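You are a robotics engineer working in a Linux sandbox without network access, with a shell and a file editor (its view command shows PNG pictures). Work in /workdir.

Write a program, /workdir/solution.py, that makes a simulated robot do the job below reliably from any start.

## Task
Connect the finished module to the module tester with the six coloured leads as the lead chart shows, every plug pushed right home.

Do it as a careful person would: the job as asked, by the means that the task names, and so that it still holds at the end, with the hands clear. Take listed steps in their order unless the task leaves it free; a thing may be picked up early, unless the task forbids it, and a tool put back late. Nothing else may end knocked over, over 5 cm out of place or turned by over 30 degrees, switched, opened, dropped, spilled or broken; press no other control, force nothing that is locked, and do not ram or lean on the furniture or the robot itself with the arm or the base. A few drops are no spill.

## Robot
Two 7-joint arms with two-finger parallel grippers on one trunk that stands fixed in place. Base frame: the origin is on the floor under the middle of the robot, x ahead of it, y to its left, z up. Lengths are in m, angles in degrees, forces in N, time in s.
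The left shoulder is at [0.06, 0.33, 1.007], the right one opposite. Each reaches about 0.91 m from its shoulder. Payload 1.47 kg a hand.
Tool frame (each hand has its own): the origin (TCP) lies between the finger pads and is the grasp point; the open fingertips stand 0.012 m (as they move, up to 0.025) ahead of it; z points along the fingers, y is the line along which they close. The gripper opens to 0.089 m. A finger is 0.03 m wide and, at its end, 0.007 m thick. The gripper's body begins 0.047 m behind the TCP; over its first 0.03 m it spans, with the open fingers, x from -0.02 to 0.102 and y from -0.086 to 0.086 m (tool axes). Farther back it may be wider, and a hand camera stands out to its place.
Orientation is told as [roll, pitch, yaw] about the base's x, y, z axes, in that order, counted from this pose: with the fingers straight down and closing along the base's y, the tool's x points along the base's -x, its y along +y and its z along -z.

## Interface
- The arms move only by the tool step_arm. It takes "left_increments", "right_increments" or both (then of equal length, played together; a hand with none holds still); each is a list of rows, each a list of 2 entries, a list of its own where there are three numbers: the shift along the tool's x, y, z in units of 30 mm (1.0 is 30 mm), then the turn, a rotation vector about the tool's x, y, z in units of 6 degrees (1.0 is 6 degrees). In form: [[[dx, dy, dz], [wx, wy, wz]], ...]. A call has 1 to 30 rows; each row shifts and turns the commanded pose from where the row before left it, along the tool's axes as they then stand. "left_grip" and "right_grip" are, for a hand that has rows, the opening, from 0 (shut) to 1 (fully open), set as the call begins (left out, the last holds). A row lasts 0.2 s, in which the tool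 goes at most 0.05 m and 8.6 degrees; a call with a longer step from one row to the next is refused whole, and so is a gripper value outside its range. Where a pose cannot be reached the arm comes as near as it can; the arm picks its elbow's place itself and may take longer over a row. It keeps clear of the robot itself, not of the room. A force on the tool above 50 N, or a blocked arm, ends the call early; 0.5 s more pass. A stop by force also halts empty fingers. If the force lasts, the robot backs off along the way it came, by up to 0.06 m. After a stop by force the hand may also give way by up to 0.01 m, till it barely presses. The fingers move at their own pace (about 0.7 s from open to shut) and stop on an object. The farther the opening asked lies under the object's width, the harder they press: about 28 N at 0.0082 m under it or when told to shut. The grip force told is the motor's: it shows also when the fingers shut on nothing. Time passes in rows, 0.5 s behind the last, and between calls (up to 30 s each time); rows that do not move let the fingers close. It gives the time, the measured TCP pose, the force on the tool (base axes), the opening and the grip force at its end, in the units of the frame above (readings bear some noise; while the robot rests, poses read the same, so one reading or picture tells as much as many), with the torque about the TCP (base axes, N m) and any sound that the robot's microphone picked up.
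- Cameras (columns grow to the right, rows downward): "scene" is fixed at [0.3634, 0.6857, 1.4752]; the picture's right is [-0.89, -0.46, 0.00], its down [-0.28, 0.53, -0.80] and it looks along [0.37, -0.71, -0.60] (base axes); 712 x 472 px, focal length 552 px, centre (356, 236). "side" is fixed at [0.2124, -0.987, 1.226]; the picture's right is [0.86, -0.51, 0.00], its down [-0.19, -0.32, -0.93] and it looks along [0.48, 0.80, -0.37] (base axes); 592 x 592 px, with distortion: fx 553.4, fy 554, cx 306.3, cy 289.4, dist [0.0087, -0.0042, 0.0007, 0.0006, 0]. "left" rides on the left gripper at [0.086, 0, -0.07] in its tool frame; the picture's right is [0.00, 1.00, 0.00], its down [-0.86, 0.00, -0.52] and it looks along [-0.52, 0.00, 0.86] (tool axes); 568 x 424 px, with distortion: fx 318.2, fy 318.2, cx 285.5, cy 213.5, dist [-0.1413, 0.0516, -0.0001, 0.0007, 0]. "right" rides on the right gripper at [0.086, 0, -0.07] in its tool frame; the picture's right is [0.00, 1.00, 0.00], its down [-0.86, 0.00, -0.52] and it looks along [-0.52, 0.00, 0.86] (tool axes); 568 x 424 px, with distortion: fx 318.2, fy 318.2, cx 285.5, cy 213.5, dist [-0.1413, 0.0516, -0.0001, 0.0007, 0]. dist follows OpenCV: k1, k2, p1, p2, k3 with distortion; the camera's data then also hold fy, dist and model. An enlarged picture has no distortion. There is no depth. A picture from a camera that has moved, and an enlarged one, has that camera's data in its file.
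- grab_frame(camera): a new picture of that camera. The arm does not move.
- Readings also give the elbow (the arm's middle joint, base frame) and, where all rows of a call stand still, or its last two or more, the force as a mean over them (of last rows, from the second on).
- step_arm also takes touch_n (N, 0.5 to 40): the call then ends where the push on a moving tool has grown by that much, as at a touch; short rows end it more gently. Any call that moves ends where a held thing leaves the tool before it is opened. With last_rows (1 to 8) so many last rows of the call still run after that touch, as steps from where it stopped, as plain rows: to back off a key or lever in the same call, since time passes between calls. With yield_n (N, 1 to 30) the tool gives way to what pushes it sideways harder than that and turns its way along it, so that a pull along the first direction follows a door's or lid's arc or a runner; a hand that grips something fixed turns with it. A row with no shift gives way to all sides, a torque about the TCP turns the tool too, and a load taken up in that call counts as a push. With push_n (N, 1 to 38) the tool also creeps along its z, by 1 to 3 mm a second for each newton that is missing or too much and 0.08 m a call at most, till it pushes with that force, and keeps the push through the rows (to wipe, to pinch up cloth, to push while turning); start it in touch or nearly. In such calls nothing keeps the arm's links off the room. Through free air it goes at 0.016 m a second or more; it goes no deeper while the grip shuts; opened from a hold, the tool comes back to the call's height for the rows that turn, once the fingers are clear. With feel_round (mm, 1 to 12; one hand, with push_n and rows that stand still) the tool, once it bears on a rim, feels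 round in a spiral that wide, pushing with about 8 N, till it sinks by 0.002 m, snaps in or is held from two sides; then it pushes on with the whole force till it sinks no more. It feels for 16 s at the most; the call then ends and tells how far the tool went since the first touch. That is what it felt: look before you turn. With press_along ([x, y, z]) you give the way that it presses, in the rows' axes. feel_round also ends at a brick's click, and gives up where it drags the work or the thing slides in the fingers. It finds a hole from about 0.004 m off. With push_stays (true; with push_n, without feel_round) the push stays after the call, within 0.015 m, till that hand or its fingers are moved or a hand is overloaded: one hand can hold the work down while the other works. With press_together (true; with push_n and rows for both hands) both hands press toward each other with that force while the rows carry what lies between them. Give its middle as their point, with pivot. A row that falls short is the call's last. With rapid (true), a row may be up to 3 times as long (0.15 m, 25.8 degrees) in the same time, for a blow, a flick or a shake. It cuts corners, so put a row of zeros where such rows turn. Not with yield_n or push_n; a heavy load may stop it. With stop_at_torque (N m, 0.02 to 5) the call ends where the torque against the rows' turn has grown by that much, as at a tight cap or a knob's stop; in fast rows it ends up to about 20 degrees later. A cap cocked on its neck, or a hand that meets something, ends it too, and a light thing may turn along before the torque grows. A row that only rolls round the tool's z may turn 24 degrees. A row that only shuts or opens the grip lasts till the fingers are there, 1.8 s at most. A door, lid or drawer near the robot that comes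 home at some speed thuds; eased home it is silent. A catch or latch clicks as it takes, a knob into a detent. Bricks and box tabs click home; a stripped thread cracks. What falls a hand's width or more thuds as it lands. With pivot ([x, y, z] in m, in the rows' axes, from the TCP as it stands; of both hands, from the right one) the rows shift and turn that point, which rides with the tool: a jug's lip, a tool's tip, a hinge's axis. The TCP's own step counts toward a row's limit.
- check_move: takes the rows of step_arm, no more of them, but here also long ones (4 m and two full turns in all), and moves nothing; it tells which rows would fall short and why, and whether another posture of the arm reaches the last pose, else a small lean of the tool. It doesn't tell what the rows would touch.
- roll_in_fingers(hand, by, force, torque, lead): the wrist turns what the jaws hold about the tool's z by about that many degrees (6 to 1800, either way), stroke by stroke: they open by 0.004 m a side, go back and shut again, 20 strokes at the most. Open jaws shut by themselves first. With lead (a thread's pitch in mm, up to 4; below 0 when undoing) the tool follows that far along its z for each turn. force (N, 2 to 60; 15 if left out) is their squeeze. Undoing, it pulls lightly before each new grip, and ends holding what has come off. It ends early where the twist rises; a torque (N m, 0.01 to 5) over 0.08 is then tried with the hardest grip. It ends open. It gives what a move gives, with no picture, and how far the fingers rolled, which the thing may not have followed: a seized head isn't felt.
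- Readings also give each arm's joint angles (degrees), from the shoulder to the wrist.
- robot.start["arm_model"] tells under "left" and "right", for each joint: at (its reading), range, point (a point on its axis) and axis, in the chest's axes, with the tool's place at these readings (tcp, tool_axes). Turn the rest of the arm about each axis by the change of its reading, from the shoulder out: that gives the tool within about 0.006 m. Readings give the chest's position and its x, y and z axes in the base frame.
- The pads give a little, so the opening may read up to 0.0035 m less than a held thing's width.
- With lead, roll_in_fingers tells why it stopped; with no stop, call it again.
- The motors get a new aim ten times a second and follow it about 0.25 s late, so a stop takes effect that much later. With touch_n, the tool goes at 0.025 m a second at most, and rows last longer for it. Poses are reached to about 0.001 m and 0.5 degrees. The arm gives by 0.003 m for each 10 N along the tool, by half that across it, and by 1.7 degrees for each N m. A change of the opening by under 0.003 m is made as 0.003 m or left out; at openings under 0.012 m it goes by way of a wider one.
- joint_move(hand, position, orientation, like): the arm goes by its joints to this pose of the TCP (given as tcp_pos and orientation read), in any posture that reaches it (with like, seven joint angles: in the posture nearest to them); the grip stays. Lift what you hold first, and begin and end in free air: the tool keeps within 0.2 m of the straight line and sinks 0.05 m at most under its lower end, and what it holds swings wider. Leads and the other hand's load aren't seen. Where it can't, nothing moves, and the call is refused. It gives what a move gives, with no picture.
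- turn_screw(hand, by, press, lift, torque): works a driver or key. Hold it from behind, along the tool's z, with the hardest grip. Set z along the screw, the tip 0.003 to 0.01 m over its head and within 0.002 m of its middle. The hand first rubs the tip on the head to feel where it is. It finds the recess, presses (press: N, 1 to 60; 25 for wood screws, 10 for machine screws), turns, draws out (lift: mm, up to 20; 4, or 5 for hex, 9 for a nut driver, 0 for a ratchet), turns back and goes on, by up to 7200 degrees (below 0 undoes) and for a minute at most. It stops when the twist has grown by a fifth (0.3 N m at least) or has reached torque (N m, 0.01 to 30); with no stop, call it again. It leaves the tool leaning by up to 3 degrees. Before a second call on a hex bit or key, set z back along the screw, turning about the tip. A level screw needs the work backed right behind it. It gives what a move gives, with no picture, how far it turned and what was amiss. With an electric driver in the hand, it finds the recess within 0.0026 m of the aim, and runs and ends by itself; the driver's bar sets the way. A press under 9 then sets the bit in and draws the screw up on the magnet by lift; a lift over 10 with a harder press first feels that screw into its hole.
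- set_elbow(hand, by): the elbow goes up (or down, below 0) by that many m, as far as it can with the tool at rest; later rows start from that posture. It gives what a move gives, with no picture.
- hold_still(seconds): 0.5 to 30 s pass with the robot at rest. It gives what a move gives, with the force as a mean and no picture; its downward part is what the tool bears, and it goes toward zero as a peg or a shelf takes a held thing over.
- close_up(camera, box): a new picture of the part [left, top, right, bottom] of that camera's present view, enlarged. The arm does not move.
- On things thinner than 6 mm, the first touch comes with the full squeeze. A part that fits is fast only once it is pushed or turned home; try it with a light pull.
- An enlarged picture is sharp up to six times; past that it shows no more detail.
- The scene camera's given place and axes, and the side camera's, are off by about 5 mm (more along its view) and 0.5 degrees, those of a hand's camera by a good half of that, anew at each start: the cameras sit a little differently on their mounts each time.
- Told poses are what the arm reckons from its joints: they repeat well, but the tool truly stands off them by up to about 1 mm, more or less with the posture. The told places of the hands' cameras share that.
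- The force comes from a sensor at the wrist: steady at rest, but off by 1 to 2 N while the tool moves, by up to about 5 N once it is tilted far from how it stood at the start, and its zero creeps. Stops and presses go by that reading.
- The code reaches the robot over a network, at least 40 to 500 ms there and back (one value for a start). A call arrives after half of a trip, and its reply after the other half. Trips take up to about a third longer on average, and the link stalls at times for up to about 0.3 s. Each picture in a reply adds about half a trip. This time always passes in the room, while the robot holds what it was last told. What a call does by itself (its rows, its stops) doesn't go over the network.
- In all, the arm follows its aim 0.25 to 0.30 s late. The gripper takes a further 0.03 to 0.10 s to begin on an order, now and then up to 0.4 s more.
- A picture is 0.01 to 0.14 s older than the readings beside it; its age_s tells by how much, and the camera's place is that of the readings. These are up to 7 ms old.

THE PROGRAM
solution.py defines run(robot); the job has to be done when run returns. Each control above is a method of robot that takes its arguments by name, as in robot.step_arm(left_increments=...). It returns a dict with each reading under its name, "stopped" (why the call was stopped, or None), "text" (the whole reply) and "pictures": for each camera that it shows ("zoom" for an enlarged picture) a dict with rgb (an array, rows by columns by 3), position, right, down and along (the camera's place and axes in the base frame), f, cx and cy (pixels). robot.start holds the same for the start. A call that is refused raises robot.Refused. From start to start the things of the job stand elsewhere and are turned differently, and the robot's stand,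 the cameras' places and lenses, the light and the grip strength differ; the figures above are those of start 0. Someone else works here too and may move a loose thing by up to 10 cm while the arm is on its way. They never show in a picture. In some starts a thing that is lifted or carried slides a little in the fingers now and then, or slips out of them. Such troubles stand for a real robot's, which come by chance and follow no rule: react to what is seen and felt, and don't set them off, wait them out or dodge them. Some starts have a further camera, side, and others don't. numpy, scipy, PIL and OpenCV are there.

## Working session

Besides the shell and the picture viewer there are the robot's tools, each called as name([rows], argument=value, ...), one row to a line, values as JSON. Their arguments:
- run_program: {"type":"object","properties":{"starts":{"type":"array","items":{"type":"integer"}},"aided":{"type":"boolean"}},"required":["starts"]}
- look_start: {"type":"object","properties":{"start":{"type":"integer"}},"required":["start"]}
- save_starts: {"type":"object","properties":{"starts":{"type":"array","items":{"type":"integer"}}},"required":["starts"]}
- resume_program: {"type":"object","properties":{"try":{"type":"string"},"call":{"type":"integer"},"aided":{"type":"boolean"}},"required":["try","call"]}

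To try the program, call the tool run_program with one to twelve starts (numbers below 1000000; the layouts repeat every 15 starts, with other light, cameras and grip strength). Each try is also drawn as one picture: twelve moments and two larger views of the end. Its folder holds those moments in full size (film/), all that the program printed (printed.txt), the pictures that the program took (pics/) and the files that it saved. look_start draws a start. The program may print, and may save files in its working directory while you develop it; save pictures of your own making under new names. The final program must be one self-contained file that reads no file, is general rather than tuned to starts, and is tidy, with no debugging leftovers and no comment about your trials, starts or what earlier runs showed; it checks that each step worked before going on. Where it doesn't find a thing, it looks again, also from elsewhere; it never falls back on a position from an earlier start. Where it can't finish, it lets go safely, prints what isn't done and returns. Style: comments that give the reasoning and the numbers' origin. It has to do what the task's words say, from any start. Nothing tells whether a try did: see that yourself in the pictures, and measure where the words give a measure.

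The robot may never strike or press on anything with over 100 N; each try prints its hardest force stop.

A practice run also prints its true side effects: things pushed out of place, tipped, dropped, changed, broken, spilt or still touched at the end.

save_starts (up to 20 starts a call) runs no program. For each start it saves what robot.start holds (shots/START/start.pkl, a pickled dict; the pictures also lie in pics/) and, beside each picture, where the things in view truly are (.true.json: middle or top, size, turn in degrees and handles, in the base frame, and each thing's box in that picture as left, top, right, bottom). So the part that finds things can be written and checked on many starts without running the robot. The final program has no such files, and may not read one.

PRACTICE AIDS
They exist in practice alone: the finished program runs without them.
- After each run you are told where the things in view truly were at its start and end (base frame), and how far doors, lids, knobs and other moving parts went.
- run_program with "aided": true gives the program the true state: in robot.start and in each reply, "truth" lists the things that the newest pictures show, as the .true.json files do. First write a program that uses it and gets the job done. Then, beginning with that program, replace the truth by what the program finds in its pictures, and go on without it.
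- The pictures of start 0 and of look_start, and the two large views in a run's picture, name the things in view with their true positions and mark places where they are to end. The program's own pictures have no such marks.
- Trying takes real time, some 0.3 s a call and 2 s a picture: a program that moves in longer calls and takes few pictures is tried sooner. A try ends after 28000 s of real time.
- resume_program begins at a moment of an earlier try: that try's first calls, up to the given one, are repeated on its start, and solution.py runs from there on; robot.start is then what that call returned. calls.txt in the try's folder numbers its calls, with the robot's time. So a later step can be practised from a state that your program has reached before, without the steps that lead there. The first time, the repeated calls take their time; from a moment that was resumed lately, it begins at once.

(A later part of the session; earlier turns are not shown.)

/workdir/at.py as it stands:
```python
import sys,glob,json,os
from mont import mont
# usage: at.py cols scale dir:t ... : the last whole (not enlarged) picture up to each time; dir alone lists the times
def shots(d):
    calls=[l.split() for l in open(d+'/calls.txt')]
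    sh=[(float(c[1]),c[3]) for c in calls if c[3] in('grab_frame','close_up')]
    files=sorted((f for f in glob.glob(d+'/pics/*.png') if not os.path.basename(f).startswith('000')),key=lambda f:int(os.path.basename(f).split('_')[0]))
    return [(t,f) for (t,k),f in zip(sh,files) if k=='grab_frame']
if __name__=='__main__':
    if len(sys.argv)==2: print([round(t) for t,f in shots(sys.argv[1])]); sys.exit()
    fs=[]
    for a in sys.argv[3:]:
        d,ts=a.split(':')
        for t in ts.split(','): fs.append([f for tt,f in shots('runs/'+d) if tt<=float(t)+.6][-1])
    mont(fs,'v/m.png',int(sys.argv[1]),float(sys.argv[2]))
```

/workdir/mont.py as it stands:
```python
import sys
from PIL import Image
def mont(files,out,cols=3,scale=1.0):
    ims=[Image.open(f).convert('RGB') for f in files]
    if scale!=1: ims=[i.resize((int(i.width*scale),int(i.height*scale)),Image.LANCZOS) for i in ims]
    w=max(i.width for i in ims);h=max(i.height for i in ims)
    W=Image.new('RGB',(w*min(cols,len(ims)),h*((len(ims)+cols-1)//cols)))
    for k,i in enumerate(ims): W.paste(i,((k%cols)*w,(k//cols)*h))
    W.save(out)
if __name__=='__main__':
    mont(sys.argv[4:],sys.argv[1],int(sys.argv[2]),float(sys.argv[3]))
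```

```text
truly, at the start (base frame, m): black test lead middle [0.505, 0.018, 0.738]; black test plug middle [0.589, -0.079, 0.747], turned -152.0 degrees; black test plug middle [0.539, -0.105, 0.747], turned -152.0 degrees; blue test lead middle [0.771, 0.29, 0.743]; blue test plug middle [0.897, 0.315, 0.747], turned -91.0 degrees; blue test plug middle [0.896, 0.259, 0.747], turned -92.0 degrees; green test lead middle [0.652, -0.458, 0.743]; green test plug middle [0.776, -0.424, 0.747], turned -87.0 degrees; green test plug middle [0.779, -0.48, 0.747], turned -87.0 degrees; yellow test lead middle [0.581, 0.137, 0.743]; yellow test plug middle [0.679, 0.22, 0.747], turned -62.0 degrees; yellow test plug middle [0.705, 0.171, 0.747], turned -62.0 degrees; red test lead middle [0.692, -0.61, 0.743]; red test plug middle [0.801, -0.543, 0.747], turned -71.0 degrees; red test plug middle [0.82, -0.596, 0.747], turned -71.0 degrees; white test lead middle [0.557, -0.358, 0.743]
truly, at the end (base frame, m): black test lead middle [0.584, -0.064, 0.767]; black test plug middle [0.671, 0.093, 0.785], turned -86.0 degrees; black test plug middle [0.68, -0.217, 0.785], turned -92.0 degrees; blue test lead middle [0.586, -0.102, 0.768]; blue test plug middle [0.673, 0.055, 0.785], turned -86.0 degrees; blue test plug middle [0.679, -0.255, 0.785], turned -91.0 degrees; green test lead middle [0.586, -0.139, 0.767]; green test plug middle [0.676, 0.017, 0.785], turned -86.0 degrees; green test plug middle [0.679, -0.293, 0.785], turned -91.0 degrees; yellow test lead middle [0.587, -0.179, 0.771]; yellow test plug middle [0.678, -0.331, 0.785], turned 88.0 degrees; yellow test plug middle [0.679, -0.02, 0.785], turned 94.0 degrees; red test lead middle [0.587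, -0.215, 0.771]; red test plug middle [0.681, -0.058, 0.785], turned -86.0 degrees; red test plug middle [0.677, -0.369, 0.785], turned -91.0 degrees; white test lead middle [0.562, -0.129, 0.757]
].
  341 s  The right hand takes the white plug for the module by its body, to lay it at [ 0.623 -0.166].
  388 s  The right hand takes the white plug for the module by its rear, to plug it in.
  447 s  The module has slid by 4 mm.
  466 s  The right hand takes the white plug for the tester by its rear, to plug it in.
  525 s  The right hand takes the black plug for the tester by its rear, to plug it in.
  595 s  The right hand takes the green plug for the module by its body, to lay it at [ 0.619 -0.047].
  668 s  The left hand takes the green plug for the module by its rear, to plug it in.
  728 s  The right hand takes the green plug for the tester by its rear, to plug it in.
  793 s  The left hand takes the yellow plug for the tester by its body, to lay it at [ 0.639 -0.054].
  860 s  The left hand takes the yellow plug for the module by its body, to lay it at [0.597 0.149].
  922 s  The right hand takes the yellow plug for the module by its rear, to plug it in.
  984 s  The module has slid by 5 mm.
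 1007 s  The right hand takes the yellow plug for the tester by its cone, to lay it at [ 0.605 -0.327].
 1066 s  The right hand takes the yellow plug for the tester by its rear, to plug it in.
 1126 s  The left hand takes the blue plug for the tester by its body, to lay it at [ 0.642 -0.061].
 1197 s  The left hand takes the blue plug for the module by its rear, to plug it in.
 1268 s  The right hand takes the blue plug for the tester by its cone, to lay it at [ 0.644 -0.138].
 1280 s  Looking again: the blue plug needs another grip.
 1291 s  The right hand takes the blue plug for the tester by its cone, to lay it at [ 0.644 -0.138].
 1308 s  Looking again: the blue plug was not gripped cleanly.
 1312 s  The right hand takes the blue plug for the tester by its cone, to lay it at [ 0.644 -0.138].
 1356 s  The right hand takes the blue plug for the tester by its cone, to lay it at [ 0.624 -0.131].
 1404 s  The right hand takes the blue plug for the tester by its rear, to plug it in.
 1467 s  The right hand takes the red plug for the module by its body, to lay it at [ 0.644 -0.138].
 1537 s  The right hand takes the red plug for the tester by its body, to lay it at [ 0.62  -0.404].
 1588 s  The right hand takes the red plug for the tester by its rear, to plug it in.
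 1643 s  The right hand takes the red plug for the module by its rear, to plug it in.
 1705 s  The module has slid by 4 mm.
 1758 s  All twelve plugs were seen right home; the widest gap is -0.0 mm.

start 29: the program ran to its end; ended at 1618 s after 754 calls; force stops 0; side effects: none; picture: runs/025_start29/film.png
truly, at the start (base frame, m): black test lead middle [0.589, 0.272, 0.743]; black test plug middle [0.594, 0.155, 0.747], turned 157.0 degrees; black test plug middle [0.542, 0.177, 0.747], turned 157.0 degrees; blue test lead middle [0.652, 0.529, 0.743]; blue test plug middle [0.781, 0.525, 0.747], turned -105.0 degrees; blue test plug middle [0.767, 0.471, 0.747], turned -105.0 degrees; green test lead middle [0.748, -0.31, 0.743]; green test plug middle [0.865, -0.256, 0.747], turned -77.0 degrees; green test plug middle [0.877, -0.311, 0.747], turned -78.0 degrees; yellow test lead middle [0.66, 0.378, 0.743]; yellow test plug middle [0.779, 0.429, 0.747], turned -79.0 degrees; yellow test plug middle [0.789, 0.374, 0.747], turned -79.0 degrees; red test lead middle [0.609, -0.447, 0.743]; red test plug middle [0.714, -0.372, 0.747], turned -67.0 degrees; red test plug middle [0.736, -0.424, 0.747], turned -67.0 degrees; white test lead middle [0.566, -0.132, 0.743]
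truly, at the end (base frame, m): black test lead middle [0.566, 0.14, 0.762]; black test plug middle [0.634, 0.29, 0.785], turned -88.0 degrees; black test plug middle [0.672, -0.004, 0.785], turned -93.0 degrees; blue test lead middle [0.557, 0.1, 0.766]; blue test plug middle [0.635, 0.252, 0.785], turned -88.0 degrees; blue test plug middle [0.67, -0.042, 0.785], turned -93.0 degrees; green test lead middle [0.558, 0.06, 0.764]; green test plug middle [0.636, 0.214, 0.785], turned -88.0 degrees; green test plug middle [0.669, -0.08, 0.785], turned -93.0 degrees; yellow test lead middle [0.557, 0.025, 0.771]; yellow test plug middle [0.667, -0.118, 0.785], turned 87.0 degrees; yellow test plug middle [0.637, 0.176, 0.785], turned -88.0 degrees; red test lead middle [0.556, -0.013, 0.767]; red test plug middle [0.639, 0.138, 0.785], turned -88.0 degrees; red test plug middle [0.666, -0.156, 0.785], turned -93.0 degrees; white test lead middle [0.542, 0.05, 0.754]
   91 s  Lifting the yellow lead clear of the others.
   91 s  The left hand takes the yellow plug for the module by its body, to lay it at [0.761 0.391].
  219 s  The left hand takes the white plug for the module by its rear, to plug it in.
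  288 s  The left hand takes the white plug for the tester by its rear, to plug it in.
  353 s  The tester has slid by 5 mm.
  375 s  The left hand takes the black plug for the tester by its body, to lay it at [ 0.597 -0.017].
  428 s  The right hand takes the black plug for the tester by its rear, to plug it in.
  498 s  The left hand takes the black plug for the module by its body, to lay it at [0.578 0.207].
  522 s  Looking again: the black plug slipped out of the fingers.
  560 s  The left hand takes the black plug for the module by its cone, to lay it at [0.578 0.2  ].
  580 s  Looking again: the black plug was not gripped cleanly.
  592 s  The left hand takes the black plug for the module by its cone, to lay it at [0.578 0.2  ].
  631 s  The left hand takes the black plug for the module by its rear, to plug it in.
  698 s  The right hand takes the green plug for the module by its body, to lay it at [ 0.596 -0.045].
  763 s  The right hand takes the green plug for the tester by its rear, to plug it in.
  840 s  The left hand takes the green plug for the module by its rear, to plug it in.
  913 s  The left hand takes the yellow plug for the tester by its rear, to lay it at [0.601 0.13 ].
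  977 s  The left hand takes the yellow plug for the module by its rear, to plug it in.
 1057 s  The right hand takes the yellow plug for the tester by its cone, to lay it at [ 0.593 -0.129].
 1114 s  The right hand takes the yellow plug for the tester by its rear, to plug it in.
 1178 s  The left hand takes the blue plug for the tester by its body, to lay it at [0.602 0.06 ].
 1247 s  The left hand takes the blue plug for the module by its rear, to plug it in.
 1316 s  The right hand takes the blue plug for the tester by its rear, to plug it in.
 1384 s  The right hand takes the red plug for the module by its body, to lay it at [0.592 0.074].
 1452 s  The right hand takes the red plug for the tester by its rear, to plug it in.
 1518 s  The left hand takes the red plug for the module by its rear, to plug it in.
 1618 s  All twelve plugs were seen right home; the widest gap is 0.5 mm.

start 34: the program ran to its end; ended at 1655 s after 708 calls; force stops 0; side effects: none; picture: runs/025_start34/film.png
truly, at the start (base frame, m): black test lead middle [0.609, 0.154, 0.743]; black test plug middle [0.639, 0.029, 0.747], turned -179.0 degrees; black test plug middle [0.583, 0.028, 0.747], turned -179.0 degrees; blue test lead middle [0.597, 0.326, 0.743]; blue test plug middle [0.689, 0.416, 0.747], turned -58.0 degrees; blue test plug middle [0.718, 0.369, 0.747], turned -58.0 degrees; green test lead middle [0.697, -0.378, 0.743]; green test plug middle [0.819, -0.338, 0.747], turned -84.0 degrees; green test plug middle [0.824, -0.393, 0.747], turned -84.0 degrees; yellow test lead middle [0.68, 0.325, 0.747]; yellow test plug middle [0.803, 0.359, 0.747], turned -89.0 degrees; yellow test plug middle [0.804, 0.304, 0.747], turned -89.0 degrees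; red test lead middle [0.723, -0.455, 0.743]; red test plug middle [0.851, -0.446, 0.747], turned -99.0 degrees; red test plug middle [0.842, -0.501, 0.747], turned -99.0 degrees; white test lead middle [0.604, -0.248, 0.743]
truly, at the end (base frame, m): black test lead middle [0.563, 0.059, 0.771]; black test plug middle [0.655, 0.206, 0.785], turned -88.0 degrees; black test plug middle [0.661, -0.092, 0.785], turned -100.0 degrees; blue test lead middle [0.558, 0.024, 0.767]; blue test plug middle [0.656, 0.168, 0.785], turned -88.0 degrees; blue test plug middle [0.655, -0.129, 0.785], turned -100.0 degrees; green test lead middle [0.556, -0.014, 0.766]; green test plug middle [0.657, 0.13, 0.785], turned -88.0 degrees; green test plug middle [0.648, -0.167, 0.785], turned -100.0 degrees; yellow test lead middle [0.551, -0.051, 0.769]; yellow test plug middle [0.657, 0.092, 0.785], turned -88.0 degrees; yellow test plug middle [0.642, -0.204, 0.785], turned -100.0 degrees; red test lead middle [0.551, -0.087, 0.768]; red test plug middle [0.658, 0.054, 0.785], turned -88.0 degrees; red test plug middle [0.636, -0.242, 0.785], turned -100.0 degrees; white test lead middle [0.543, -0.021, 0.757]
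  101 s  The left hand takes the black plug for the module by its body, to lay it at [0.597 0.168].
  160 s  The left hand takes the black plug for the module by its rear, to plug it in.
  229 s  The left hand takes the black plug for the tester by its body, to lay it at [0.598 0.098].
  282 s  The right hand takes the white plug for the module by its body, to lay it at [ 0.603 -0.056].
  339 s  The left hand takes the white plug for the module by its rear, to plug it in.
  404 s  The right hand takes the white plug for the tester by its rear, to plug it in.
  501 s  The right hand takes the black plug for the tester by its rear, to plug it in.
  578 s  The right hand takes the green plug for the module by its body, to lay it at [0.584 0.063].
  660 s  The right hand takes the green plug for the tester by its pin, to lay it at [ 0.578 -0.231].
  717 s  The right hand takes the green plug for the tester by its rear, to plug it in.
  789 s  The left hand takes the green plug for the module by its rear, to plug it in.
  864 s  The left hand takes the yellow plug for the tester by its body, to lay it at [0.619 0.056].
  932 s  The left hand takes the yellow plug for the module by its rear, to plug it in.
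 1016 s  The right hand takes the yellow plug for the tester by its rear, to plug it in.
 1092 s  The left hand takes the blue plug for the tester by its body, to lay it at [ 0.611 -0.021].
 1164 s  The left hand takes the blue plug for the module by its rear, to plug it in.
 1243 s  The right hand takes the blue plug for the tester by its rear, to plug it in.
 1320 s  The right hand takes the red plug for the module by its body, to lay it at [ 0.601 -0.021].
 1401 s  The right hand takes the red plug for the tester by its body, to lay it at [ 0.563 -0.28 ].
 1455 s  The right hand takes the red plug for the tester by its rear, to plug it in.
 1528 s  The left hand takes the red plug for the module by its rear, to plug it in.
 1655 s  All twelve plugs were seen right home; the widest gap is -0.1 mm.

start 38: the program ran to its end; ended at 3550 s after 1738 calls; force stops 0; side effects: none; picture: runs/025_start38/film.png
truly, at the start (base frame, m): black test lead middle [0.558, 0.27, 0.744]; black test plug middle [0.585, 0.145, 0.747], turned 179.0 degrees; black test plug middle [0.53, 0.145, 0.747], turned 179.0 degrees; blue test lead middle [0.536, 0.455, 0.743]; blue test plug middle [0.642, 0.528, 0.747], turned -68.0 degrees; blue test plug middle [0.663, 0.476, 0.747], turned -68.0 degrees; green test lead middle [0.793, -0.265, 0.743]; green test plug middle [0.912, -0.217, 0.747], turned -81.0 degrees; green test plug middle [0.921, -0.273, 0.747], turned -81.0 degrees; yellow test lead middle [0.584, 0.365, 0.744]; yellow test plug middle [0.706, 0.406, 0.747], turned -84.0 degrees; yellow test plug middle [0.712, 0.351, 0.747], turned -83.0 degrees; red test lead middle [0.601, -0.411, 0.743]; red test plug middle [0.699, -0.328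, 0.747], turned -62.0 degrees; red test plug middle [0.725, -0.377, 0.747], turned -62.0 degrees; white test lead middle [0.639, -0.143, 0.743]
truly, at the end (base frame, m): black test lead middle [0.595, 0.135, 0.768]; black test plug middle [0.652, 0.296, 0.785], turned 91.0 degrees; black test plug middle [0.667, -0.009, 0.785], turned 92.0 degrees; blue test lead middle [0.568, 0.103, 0.77]; blue test plug middle [0.653, 0.258, 0.785], turned -89.0 degrees; blue test plug middle [0.668, -0.047, 0.785], turned -89.0 degrees; green test lead middle [0.571, 0.064, 0.766]; green test plug middle [0.653, 0.22, 0.785], turned -89.0 degrees; green test plug middle [0.669, -0.085, 0.785], turned -89.0 degrees; yellow test lead middle [0.572, 0.033, 0.766]; yellow test plug middle [0.67, -0.123, 0.785], turned 91.0 degrees; yellow test plug middle [0.653, 0.182, 0.785], turned 91.0 degrees; red test lead middle [0.571, -0.013, 0.77]; red test plug middle [0.654, 0.145, 0.785], turned -89.0 degrees; red test plug middle [0.672, -0.161, 0.785], turned -89.0 degrees; white test lead middle [0.541, 0.054, 0.756]
re it was seen.
 3066 s  The left hand takes the red plug for the module by its body, to lay it at [0.605 0.145].
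 3080 s  Looking again: the red plug is not where it was seen.
 3095 s  The left hand takes the red plug for the module by its body, to lay it at [0.605 0.145].
 3103 s  Looking again: the red plug is not where it was seen.
 3111 s  The left hand takes the red plug for the module by its body, to lay it at [0.605 0.145].
 3126 s  Looking again: the red plug is not where it was seen.
 3140 s  The left hand takes the red plug for the module by its body, to lay it at [0.605 0.145].
 3149 s  Looking again: the red plug is not where it was seen.
 3157 s  The left hand takes the red plug for the module by its cone, to lay it at [0.615 0.145].
 3172 s  Looking again: the red plug is not where it was seen.
 3186 s  The left hand takes the red plug for the module by its cone, to lay it at [0.615 0.145].
 3194 s  Looking again: the red plug is not where it was seen.
 3203 s  The left hand takes the red plug for the module by its cone, to lay it at [0.615 0.145].
 3217 s  Looking again: the red plug is not where it was seen.
 3231 s  The left hand takes the red plug for the module by its cone, to lay it at [0.615 0.145].
 3239 s  Looking again: the red plug is not where it was seen.
 3248 s  Looking again: no plug of the red lead can be taken.
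 3251 s  The left hand takes the red plug for the module by its rear, to plug it in.
 3260 s  Looking again: the red plug is not where it was seen.
 3265 s  The left hand takes the red plug for the module by its rear, to plug it in.
 3273 s  Looking again: the red plug is not where it was seen.
 3282 s  The left hand takes the red plug for the module by its rear, to lay it at [0.615 0.145].
 3290 s  Looking again: the red plug is not where it was seen.
 3299 s  The left hand takes the red plug for the module by its rear, to lay it at [0.615 0.145].
 3307 s  Looking again: the red plug is not where it was seen.
 3316 s  The left hand takes the red plug for the module by its body, to lay it at [0.605 0.145].
 3330 s  Looking again: the red plug is not where it was seen.
 3344 s  The left hand takes the red plug for the module by its body, to lay it at [0.605 0.138].
 3402 s  The left hand takes the red plug for the module by its body, to lay it at [0.606 0.075].
 3448 s  The left hand takes the red plug for the module by its rear, to plug it in.
 3550 s  All twelve plugs were seen right home; the widest gap is 0.6 mm.
```

```bash
cd /workdir && cat br.sh && sh br.sh 025_start24 | cut -c1-220 | head -150
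```

```text
grep -v '^  seen\|^  \[d\|  press 1[037]\|  press 1:\|  hover 2 q 0.[89]\|  took: short -\?[01]\.\|  laid -\?[0-3]\.' runs/$1/log.txt | sed 's/array//; s/  */ /g' | cut -c1-130 | tr '\n' '|' | sed 's/|@/\n@/g; s/in hand/hand/g'
echo; python at.py runs/$1
 crossing black {'blue': 0, 'green': 0, 'yellow': 0, 'red': 0}| crossing white {'blue': 0, 'green': 799, 'yellow': 0, 'red': 0}
@83s green [-0.019 -0.341] 3 -> (([ 0.087, -0.37 ]), 0) right body back -10 0
@0s order ['white', 'black', 'green', 'yellow', 'blue', 'red']
@209s black [-0.07 0.04] -83 -> (([-0.094, 0.182]), 21) left body back -10 -7| hover 2 q 0.7 moved [-3.897 2.248 -2.331] 6 rise -5.5 z 5.2 
@257s black [-0.091 0.173] 5 -> module left rear fwd 4 0| hand [-0.416 0.657 0.899] rise 0.3 yaw -0.2 q 0.89 0.015 | socket [[1.471 0.251 0. ]]| felt: short [ 3.691 -0.043 -0.672]| seat black gap -0.23 q 0.81 fill 0.93 
@320s black [-0.138 0.054] -44 -> (([-0.09 , 0.119]), -14) left body back -10 0| hover 2 q 0.71 moved [-1.163 -0.139 -0.535] 1 rise 0.1 z 7.1 
@371s white [-0.107 -0.109] 104 -> (([-0.062, -0.035]), 8) right body back -10 0
@420s white [-0.062 -0.033] 11 -> module right rear fwd 4 0| hand [-0.205 0.251 -0.486] rise 1.3 yaw -0.3 q 0.71 0.015 | socket [[-0.481 0.047 0. ]]| felt: short [ 4.519 -0.461 0.052]| seat white gap -0.87 q 0.81 fill 1.
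@478s white [-0.044 -0.088] 3 -> tester right rear fwd 4 0| hand [-0.318 0.277 -0.392] rise 0.2 yaw -0.2 q 0.78 0.015 | socket [[0.181 0.248 0. ]]| felt: short [ 4.946 0.044 -0.83 ]| seat white gap -0.7 q 0.68 fill 1.0 
@548s black [-0.087 0.12 ] -19 -> tester right rear fwd 4 0| hand [ 0.052 0.791 -0.589] rise 0.4 yaw -0.5 q 0.9 0.015 | socket [[0.045 0.098 0. ]]| felt: short [ 4.52 -0.649 0.333]| seat black gap -0.71 q 0.71 fill 0.99 
@616s green [ 0.087 -0.371] -2 -> (([-0.086, 0.084]), 24) right body back -10 0
@690s green [-0.064 -0.301] -70 -> tester right rear fwd 4 0| hand [-0.23 0.001 -0.729] rise 0.8 yaw -0.4 q 0.89 0.015 | socket [[-0.661 0.259 0. ]]| felt: short [ 5.08 -0.622 -0.355]| seat green gap -0.82 q 0.74 fill 1.
@754s green [-0.138 0.119] 82 -> module left rear fwd 4 0| took: short 2.2 0.0156| NOTE carry [ 0.54 0.07 0.77 80.094 1.6 -0.2 ] [2.7, 3.3, 0.7] stopped in row 1 (left hand): the force on the tool changed by as m| NOTE l
@812s green [-0.157 0.102] 95 -> module left rear fwd 4 0| missed: short 4.4 0.0027| TROUBLE the green plug was not gripped cleanly
@835s green [-0.157 0.103] 92 -> (([-0.09 , 0.119]), 24) left body back -10 0| hover 2 q 0.78 moved [-2.618 -2.637 0.345] -2 rise -6.7 z 8.9 | missed: short 2.4 0.0085| TROUBLE the green plug was not gripped cleanly| NOT
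@894s green [-0.154 0.101] 90 -> (([-0.09 , 0.112]), 24) left body fwd 0 0| hover 2 q 0.75 moved [ 7.628 15.971 -0.977] 9 rise -2.5 z 7.0 | took: short 3.9 0.015| laid 4.1 True
@936s green [-0.122 0.134] 43 -> module left rear fwd 4 0| hover 1 q 0.94 moved [0.319 0.603 1.156] 2 rise 4.0 z 8.5 | took: short 2.2 0.015| hand [-0.899 0.243 -0.275] rise -2.1 yaw -0.2 q 0.94 0.015 | socket [[0.48 0.3
@1001s yellow [0.223 0.334] 34 -> (([-0.062, 0.07 ]), -24) left body back -40 26
@1079s yellow [0.083 0.305] 22 -> (([-0.113, 0.28 ]), 24) left body back 0 16
@1134s yellow [-0.114 0.285] 28 -> module left rear fwd 4 0| hand [ 0.703 0.593 -0.388] rise 0.9 yaw -0.1 q 0.91 0.015 | socket [[1.615 0.203 0. ]]| felt: short [3.698 1.449 0.335]| seat yellow gap -0.55 q 0.9 fill 1.0 
@1219s yellow [-0.045 0.073] -12 -> (([-0.078, -0.196]), -24) left cone back -10 -7| TROUBLE the yellow plug needs another grip| TROUBLE no plug of the yellow lead can be taken
@1244s yellow [-0.044 0.073] -12 -> (([-0.078, -0.196]), -24) left cone back -10 -7| TROUBLE the yellow plug needs another grip| TROUBLE no plug of the yellow lead can be taken
@1268s yellow [-0.031 0.109] 6 -> (([0.087, 0.324]), 0) left rear fwd 4 0| NOTE heard pop 1286.9| NOTE box module [-0.115 0.026 0. ] 0.0| NOTE box tester [0.207 0.049 0. ] -0.1
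@1377s yellow [0.01 0.303] 34 -> (([-0.062, 0.063]), -24) left body fwd 0 -12
@1433s yellow [0.061 0.322] 29 -> module left rear fwd 4 -7| hand [ 0.686 0.468 -0.385] rise 0.6 yaw -0.1 q 0.88 0.015 | socket [[1.326 0.46 0. ]]| felt: short [ 1.971 -0.232 -0.483]| seat yellow gap -0.57 q 0.9 fill 1.0
@1525s yellow [-0.061 0.06 ] 5 -> (([-0.078, -0.196]), -24) left cone back -10 0
@1584s yellow [-0.098 -0.135] -156 -> (([-0.078, -0.196]), -24) right body fwd -10 0| TROUBLE the yellow plug needs another grip
@1595s yellow [-0.093 -0.133] 25 -> tester right rear fwd 4 0| missed: short 16.1 0.0201| TROUBLE the yellow plug was not gripped cleanly
@1616s yellow [-0.093 -0.132] 25 -> tester right rear fwd 4 0| missed: short 14.8 0.0201| TROUBLE the yellow plug was not gripped cleanly
@1634s yellow [-0.093 -0.132] 25 -> (([-0.078, -0.196]), -24) right body back -10 0| missed: short 12.0 0.0201| TROUBLE the yellow plug was not gripped cleanly
@1661s yellow [-0.093 -0.133] 25 -> (([-0.078, -0.196]), -24) right rear fwd 4 0| missed: short 14.2 0.0204| TROUBLE the yellow plug was not gripped cleanly
@1678s yellow [-0.093 -0.132] 25 -> (([-0.078, -0.196]), -24) right body back -10 0| missed: short 12.6 0.0201| TROUBLE the yellow plug was not gripped cleanly
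@1707s yellow [-0.092 -0.133] 26 -> (([-0.078, -0.196]), -24) right body fwd 0 0| hover 2 q 0.58 moved [-3.244 1.13 -0.605] -178 rise 7.9 z 6.5 | TROUBLE the yellow plug needs another grip
@1717s yellow [-0.095 -0.133] -153 -> (([-0.078, -0.196]), -24) right pin fwd 0 0| TROUBLE the yellow plug needs another grip
@1736s yellow [-0.092 -0.133] 26 -> (([-0.078, -0.196]), -24) right rear fwd 4 0| missed: short 13.5 0.0201| TROUBLE the yellow plug was not gripped cleanly
@1755s yellow [-0.092 -0.131] 26 -> (([-0.078, -0.196]), -24) right cone back 0 0| took: short 4.6 0.0065
@1803s yellow [-0.074 -0.13 ] 25 -> tester right rear fwd 4 0| missed: short 11.1 0.0204| TROUBLE the yellow plug was not gripped cleanly
@1819s yellow [-0.074 -0.128] 24 -> tester right rear fwd 4 0| missed: short 8.5 0.0204| TROUBLE the yellow plug was not gripped cleanly
@1850s blue [0.198 0.436] 12 -> (([-0.072, 0.063]), -24) left body back -30 0
@1924s blue [-0.019 0.363] 45 -> module left rear fwd 4 0| hand [ 1.099 0.322 -0.096] rise 0.9 yaw -0.1 q 0.91 0.015 | socket [[0.804 0.285 0. ]]| felt: short [3.204 0.265 0.609]| seat blue gap 0.06 q 0.75 fill 1.0 
@1999s blue [-0.062 0.082] -2 -> (([-0.072, 0.063]), -17) left cone back -10 0| TROUBLE the blue plug needs another grip
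@2022s blue [-0.066 0.083] -5 -> (([-0.072, 0.063]), -17) left cone fwd 0 0| laid 6.1 True
@2067s blue [-0.066 0.058] -16 -> tester right rear fwd 4 0| hand [ 0.294 1.145 -0.911] rise 1.7 yaw -0.3 q 0.91 0.015 | socket [[0.37 0.222 0. ]]| felt: short [-0.915 -0.582 0.688]| press 20: [-5.715 -0.79 18.405] heard
@2153s red [ 0.203 -0.319] 12 -> (([-0.078, -0.189]), 24) right body back -30 0
@2216s red [ 0.079 -0.377] -7 -> tester right rear fwd 4 0| hand [ 0.455 -0.34 -0.791] rise 0.6 yaw -0.3 q 0.93 0.015 | socket [[-0.07 0.112 0. ]]| felt: short [ 3.777 -0.054 0.421]| seat red gap -1.52 q 0.73 fill 1.0 
@2290s red [-0.086 -0.194] -13 -> module left rear fwd 16 0| hand [0.97 0.821 0.57 ] rise -0.1 yaw -0.1 q 0.89 0.015 | socket [[0.718 0.409 0. ]]| felt: short [ 2.671 0.029 -0.044]| seat red gap -0.6 q 0.85 fill 1.0 
@0s inspect| NOTE box module [0.233 0.047 0. ] 0.0| seat white gap -0.95 q 0.76 fill 1.0 | seat red gap -0.85 q 0.85 fill 1.0 | seat yellow gap -0.53 q 0.89 fill 1.0 | seat green gap -0.65 q 0.87 fill 1.0 | seat blue gap
@2410s yellow [-0.069 -0.115] 26 -> tester right rear fwd 4 0| missed: short 9.1 0.0204| TROUBLE the yellow plug was not gripped cleanly
@2425s yellow [-0.07 -0.115] 27 -> tester right rear fwd 4 0| NOTE carry [ 0.584 -0.164 0.832 30.694 3.7 -0.1 ] [4.8, 0.7, -0.9] stopped in row 4 (right hand): the force on the tool changed b| TROUBLE the yellow plug did
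@2487s yellow [-0.096 -0.128] 26 -> (([-0.107, -0.196]), -24) right cone back -10 0| hover 2 q 0.74 moved [ 4.769 -0.209 -0.699] 1 rise -1.3 z 6.9 | missed: short 2.0 0.0| TROUBLE the yellow plug was not gripped cleanly
@2519s yellow [-0.092 -0.126] 27 -> (([-0.107, -0.196]), -24) right cone fwd 0 0| took: short 4.5 0.0071| NOTE carry [ 0.536 -0.182 0.792 31.501 0.8 0.1 ] [6.3, 1.1, -0.5] stopped in row 2 (right hand): the force on the 
@2660s yellow [-0.031 0.106] 7 -> (([0.016, 0.321]), 0) left rear fwd 4 0| NOTE heard pop 2679.6| NOTE box module [-0.082 -0.222 0. ] -0.1| NOTE box tester [-2.909 1.14 0. ] -0.3
@2773s yellow [0.017 0.323] -1 -> (([-0.175, 0. ]), -24) left body back -10 0| laid 10.0 True| NOTE heard thud, thud 2831.7| TROUBLE a plug of the yellow lead was not found| TROUBLE a plug of the yellow lead was not foun
@0s inspect| NOTE box module [0.12 0.041 0. ] -0.1| seat white gap -0.65 q 0.72 fill 1.0 | seat red gap -0.55 q 0.88 fill 1.0 | seat yellow gap 7.41 q 0.23 fill 0.0 | NOTE box module [-0.024 0.078 0. ] -0.1| TROUBLE the 
@3245s green [-0.035 0.144] 7 -> (([0.012, 0.321]), 0) left rear fwd 4 0| NOTE heard pop 3263.3| NOTE box module [-0.132 -0.077 0. ] -0.1| NOTE box tester [-0.067 0.146 0. ] -0.1
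@3356s green [0.012 0.323] 4 -> (([-0.076, 0.105]), -24) left body back -10 0
@3423s green [-0.079 0.297] 25 -> module left rear fwd 4 0| hand [ 1.433 -0.308 -0.328] rise 1.2 yaw -0.0 q 0.88 0.015 | socket [[1.458 0.199 0. ]]| felt: short [ 2.059 0.771 -0.102]| seat green gap -0.51 q 0.89 fill 1.0
@3515s green [-0.085 0.088] 13 -> tester right rear fwd 4 0| hand [ 1.105 0.339 -0.287] rise 0.7 yaw 1.5 q 0.94 0.015 | socket [[0.758 0.15 0. ]]| felt: short [ 2.875 -0.276 0.129]| seat green gap -1.02 q 0.73 fill 1.0 |
@0s inspect| NOTE box module [0.074 0.004 0. ] 0.0| seat white gap -1.03 q 0.77 fill 1.0 | seat red gap -0.46 q 0.89 fill 1.0 | seat yellow gap 10.1 q 0.21 fill 0.0 | NOTE box module [0.063 0.062 0. ] -0.1| TROUBLE the y
[8, 11, 13, 16, 18, 21, 23, 30, 33, 35, 37, 40, 42, 44, 54, 58, 61, 74, 77, 80, 83, 171, 175, 178, 191, 194, 198, 209, 257, 318, 320, 368, 371, 420, 478, 541, 612, 616, 690, 754, 792, 802, 806, 835, 875, 884, 888, 936, 9
```

```bash
cd /workdir && ls runs/025_start24 | head -20; ls runs/025_start24/film; cat at.py
```

```text
calls.txt
d001_hover_green.jpg
d001_hover_green.pkl
d002_hover_black.jpg
d002_hover_black.pkl
d003_hover_black.jpg
d003_hover_black.pkl
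d004_hand_black.jpg
d004_hand_black.pkl
d005_socket_black.jpg
d005_socket_black.pkl
d006_seat_black.jpg
d006_seat_black.pkl
d007_hover_black.jpg
d007_hover_black.pkl
d008_hover_white.jpg
d008_hover_white.pkl
d009_hover_white.jpg
d009_hover_white.pkl
d010_hand_white.jpg
00_0s.png
01_80s.png
02_184s.png
03_368s.png
04_563s.png
05_966s.png
06_1195s.png
07_1660s.png
08_2045s.png
09_2794s.png
10_3263s.png
11_3712s.png
import sys,glob,json,os
from mont import mont
# usage: at.py cols scale dir:t ... : the last whole (not enlarged) picture up to each time; dir alone lists the times
def shots(d):
    calls=[l.split() for l in open(d+'/calls.txt')]
    sh=[(float(c[1]),c[3]) for c in calls if c[3] in('grab_frame','close_up')]
    files=sorted((f for f in glob.glob(d+'/pics/*.png') if not os.path.basename(f).startswith('000')),key=lambda f:int(os.path.basename(f).split('_')[0]))
    return [(t,f) for (t,k),f in zip(sh,files) if k=='grab_frame']
if __name__=='__main__':
    if len(sys.argv)==2: print([round(t) for t,f in shots(sys.argv[1])]); sys.exit()
    fs=[]
    for a in sys.argv[3:]:
        d,ts=a.split(':')
        for t in ts.split(','): fs.append([f for tt,f in shots('runs/'+d) if tt<=float(t)+.6][-1])
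    mont(fs,'v/m.png',int(sys.argv[1]),float(sys.argv[2]))
```

```bash
cd /workdir && python at.py runs/025_start24; grep -n -A14 '^@1525s\|^@2067s\|^@2425s\|^@2519s' runs/025_start24/log.txt | grep -v '  seen' | cut -c1-260
```

```text
[8, 11, 13, 16, 18, 21, 23, 30, 33, 35, 37, 40, 42, 44, 54, 58, 61, 74, 77, 80, 83, 171, 175, 178, 191, 194, 198, 209, 257, 318, 320, 368, 371, 420, 478, 541, 612, 616, 690, 754, 792, 802, 806, 835, 875, 884, 888, 936, 997, 1001, 1075, 1079, 1134, 1215, 1219, 1241, 1244, 1266, 1268, 1355, 1364, 1373, 1377, 1433, 1521, 1525, 1582, 1584, 1634, 1661, 1679, 1707, 1717, 1737, 1755, 1803, 1846, 1850, 1924, 1996, 1999, 2022, 2062, 2149, 2153, 2217, 2284, 2360, 2380, 2396, 2410, 2467, 2476, 2481, 2483, 2487, 2519, 2555, 2565, 2568, 2571, 2574, 2579, 2584, 2594, 2597, 2607, 2609, 2613, 2617, 2622, 2628, 2631, 2640, 2642, 2648, 2660, 2751, 2760, 2769, 2773, 2840, 2842, 2845, 2849, 2860, 2863, 2866, 2875, 2877, 2880, 2884, 2892, 2895, 2898, 2905, 2907, 2910, 2914, 2925, 2928, 2931, 2940, 2942, 2946, 2949, 2957, 2960, 2963, 2970, 2972, 2976, 2979, 2990, 2993, 2997, 3005, 3008, 3011, 3014, 3022, 3025, 3028, 3036, 3053, 3068, 3082, 3094, 3106, 3108, 3111, 3116, 3121, 3131, 3135, 3144, 3146, 3150, 3154, 3159, 3165, 3168, 3177, 3179, 3182, 3187, 3192, 3202, 3206, 3215, 3217, 3220, 3225, 3230, 3236, 3239, 3245, 3334, 3343, 3352, 3356, 3423, 3509, 3583, 3585, 3588, 3594, 3598, 3608, 3612, 3621, 3624, 3627, 3631, 3636, 3642, 3645, 3654, 3671, 3685, 3699]
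290:@1525s yellow [-0.061  0.06 ] 5 -> (array([-0.078, -0.196]), -24) left cone back -10 0
291-  hover 2 q 0.96 moved [-2.234  1.722  4.145] -5 rise -16.5 z 11.5 
292-  [d48]
293-  took: short -0.8 0.0031
294-  laid 0.0 True
296-@1584s yellow [-0.098 -0.135] -156 -> (array([-0.078, -0.196]), -24) right body fwd -10 0
297-  hover 2 q 0.81 moved [-5.376  0.354 -0.024] -178 rise 0.4 z 7.3 
298-  [d49]
299-  TROUBLE the yellow plug needs another grip
300-@1595s yellow [-0.093 -0.133] 25 -> tester right rear fwd 4 0
301-  hover 2 q 0.9 moved [ 0.525  1.445 -0.344] 0 rise 1.0 z 7.0 
302-  [d50]
303-  missed: short 16.1 0.0201
304-  TROUBLE the yellow plug was not gripped cleanly
--
392:@2067s blue [-0.066  0.058] -16 -> tester right rear fwd 4 0
393-  hover 2 q 0.96 moved [-2.278  0.721  3.166] -2 rise -12.3 z 10.6 
394-  [d68]
395-  took: short -0.5 0.015
396-  in hand [ 0.294  1.145 -0.911] rise 1.7 yaw -0.3 q 0.91 0.015 
397-  [d69]
398-  [d70]
399-  socket [[0.37  0.222 0.   ]]
400-  press 10: [-7.116 -0.295 18.305] went [0.01, 0.0001, -0.0008] heard snap  [0.598 0.502 0.4  ]
401-  felt: short [-0.915 -0.582  0.688]
402-  press 13: [-6.016 -0.491 17.905] heard None  [-11.294  -2.035   4.   ]
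403-  press 17: [-5.916 -0.591 18.105] heard None  [-16.893  -2.153   3.3  ]
404-  press 20: [-5.715 -0.79  18.405] heard None  [-19.698  -0.761   0.9  ]
405-  press 13: [-5.715 -0.79  18.305] heard None  [-13.904   1.157  -1.2  ]
406-  press 1: [-6.216 -0.592 17.505] heard None  [-0.797 -1.102  1.6  ]
--
485:@2425s yellow [-0.07  -0.115] 27 -> tester right rear fwd 4 0
486-  hover 2 q 0.9 moved [ 2.26   1.173 -0.268] 3 rise -0.6 z 7.1 
487-  [d94]
488-  took: short 0.4 0.015
489-  NOTE carry [ 0.584 -0.164  0.832 30.694  3.7   -0.1  ] [4.8, 0.7, -0.9] stopped in row 4 (right hand): the force on the tool changed by as much as was asked; the commanded pose now lies on the row's line, as far along as the tool got
490-  laid -0.2 True
491-  TROUBLE the yellow plug did not get there
492-  NOTE park (0, 0, 0) [ 0.572 -0.18   0.928 21.749  5.702  1.493] [-53.3, 45.4, 86.0, 109.0, -48.9, 68.2, -153.4] stopped in row 7 (right hand): the force on the tool passed its limit at 63 N (the readings are from after the stop); the commanded pose is no
493-  NOTE box module [-0.279 -2.614  0.   ] 0.8
494-  NOTE box tester [-54.66  -11.927   0.   ] 1.4
497-@2487s yellow [-0.096 -0.128] 26 -> (array([-0.107, -0.196]), -24) right cone back -10 0
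498-  hover 2 q 0.74 moved [ 4.769 -0.209 -0.699] 1 rise -1.3 z 6.9 
499-  [d95]
--
502:@2519s yellow [-0.092 -0.126] 27 -> (array([-0.107, -0.196]), -24) right cone fwd 0 0
503-  hover 2 q 0.92 moved [ 1.463 10.35   0.607] 5 rise 0.9 z 7.4 
504-  [d96]
505-  took: short 4.5 0.0071
506-  NOTE carry [ 0.536 -0.182  0.792 31.501  0.8    0.1  ] [6.3, 1.1, -0.5] stopped in row 2 (right hand): the force on the tool changed by as much as was asked; the commanded pose now lies on the row's line, as far along as the tool got
507-  laid 0.3 True
508-  TROUBLE the yellow plug did not get there
509-  NOTE heard pop 2547.8
510-  NOTE box module [-0.041  0.044  0.   ] -0.1
511-  NOTE box tester [-46.088   9.503   0.   ] -4.8
```

```bash
cd /workdir && grep -n 'force\b.*[0-9] N\|stopped' runs/025_start24/calls.txt | head -5; head -5 runs/025_start24/calls.txt | cut -c1-200; cat src/z_debug.py
```

```text
1 2.7 s joint_move
2 5.1 s joint_move
3 8.1 s step_arm
4 8.2 s grab_frame
5 11.0 s step_arm


DEBUG = True
import os, time, re, pickle
np.set_printoptions(precision=3, suppress=True, linewidth=200)
_n = [0]; _truth = [None]
def start_debug(robot):
    class Spy:
        def __init__(s, f): s.f = f
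        def __call__(s, **k):
            r = s.f(**k)
            if r.get('truth') is not None and r.get('pictures'): _truth[0] = r['truth']
            if 'heard:' in r['text'] and 'push_n' not in k: log('  NOTE heard', re.search(r'heard: (.*)', r['text']).group(1), r['clock'])
            return r
    for n in ('grab_frame', 'close_up', 'step_arm'):
        try: setattr(robot, n, Spy(getattr(robot, n)))
        except Exception as e: log('nospy', e)
def true_of(plug):
    t = _truth[0]
    if not t: return None
    if isinstance(t, dict): t = t.get('things', [])
    c = [x for x in t if x['name'] == plug.colour + ' test plug']
    if not c: return None
    x = min(c, key=lambda x: np.linalg.norm(np.array(x['centre']) - plug.centre))
    return x if np.linalg.norm(np.array(x['centre']) - plug.centre) < 0.04 else None
def true(plug):
    x = true_of(plug)
    if x is None: return ''
    return f"TRUE {((np.array(x['centre']) - plug.centre - 0.003 * plug.along) @ plug.axes * 1000).round(1)} {round(wrap(x['yaw'] + 90 - plug.yaw))} tilt {x.get('tilt')} vs {round(plug.rise)}"
def log(*a):
    with open('log.txt', 'a') as f: print(*a, file=f)
def extra(reply):
    t = reply['text']; m = re.search(r'first touch: (\[.*?\])', t); h = re.search(r'heard: (.*)', t); s = reply['stopped'] or ''
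    return (f"went {m.group(1)} " if m else '') + f"heard {h and h.group(1)} " + ('' if 'it sank and bears' in s else s)
def draw(views, plug, name, expected=None, more=None):
    _n[0] += 1; ims = []
    if expected is not None:
        keep = ('at', 'axes', 'focal', 'centre', 'dist', 'bench_tint')
        pickle.dump(([{**{k: getattr(v, k) for k in keep}, 'rgb': v.rgb.astype('u1')} for v in views], expected.__dict__, [p.__dict__ for p in more or []], true_of(plug)), open(f'd{_n[0]:03d}_{name}_{plug.colour}.pkl', 'wb'))
    for view in views:
        im = view.rgb.astype('u1').copy()
        for u in view.project(plug.place(outline(view, plug)[0])):
            cv2.circle(im, tuple(int(round(c)) for c in u), 1, (255, 0, 255), -1)
        cv2.putText(im, str(_n[0]), (5, 30), 0, 1, (255, 255, 0), 2)
        ims.append(cv2.resize(im, (im.shape[1] * 424 // im.shape[0], 424)))
    im = np.hstack([i[:, i.shape[1] // 4:-i.shape[1] // 4] for i in ims]) if len(ims) > 1 else ims[0]
    cv2.putText(im, str(_n[0]), (5, 30), 0, 1, (255, 255, 0), 2)
    cv2.imwrite(f'd{_n[0]:03d}_{name}_{plug.colour}.jpg', im[..., ::-1])
    log(f'  [d{_n[0]}]')
```

```bash
cd /workdir && python at.py 4 0.8 025_start24:1219,1244,1521,1582,1634,1755,1803,1846,2149,2410,2481,2487
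```

```text
(no output)
```

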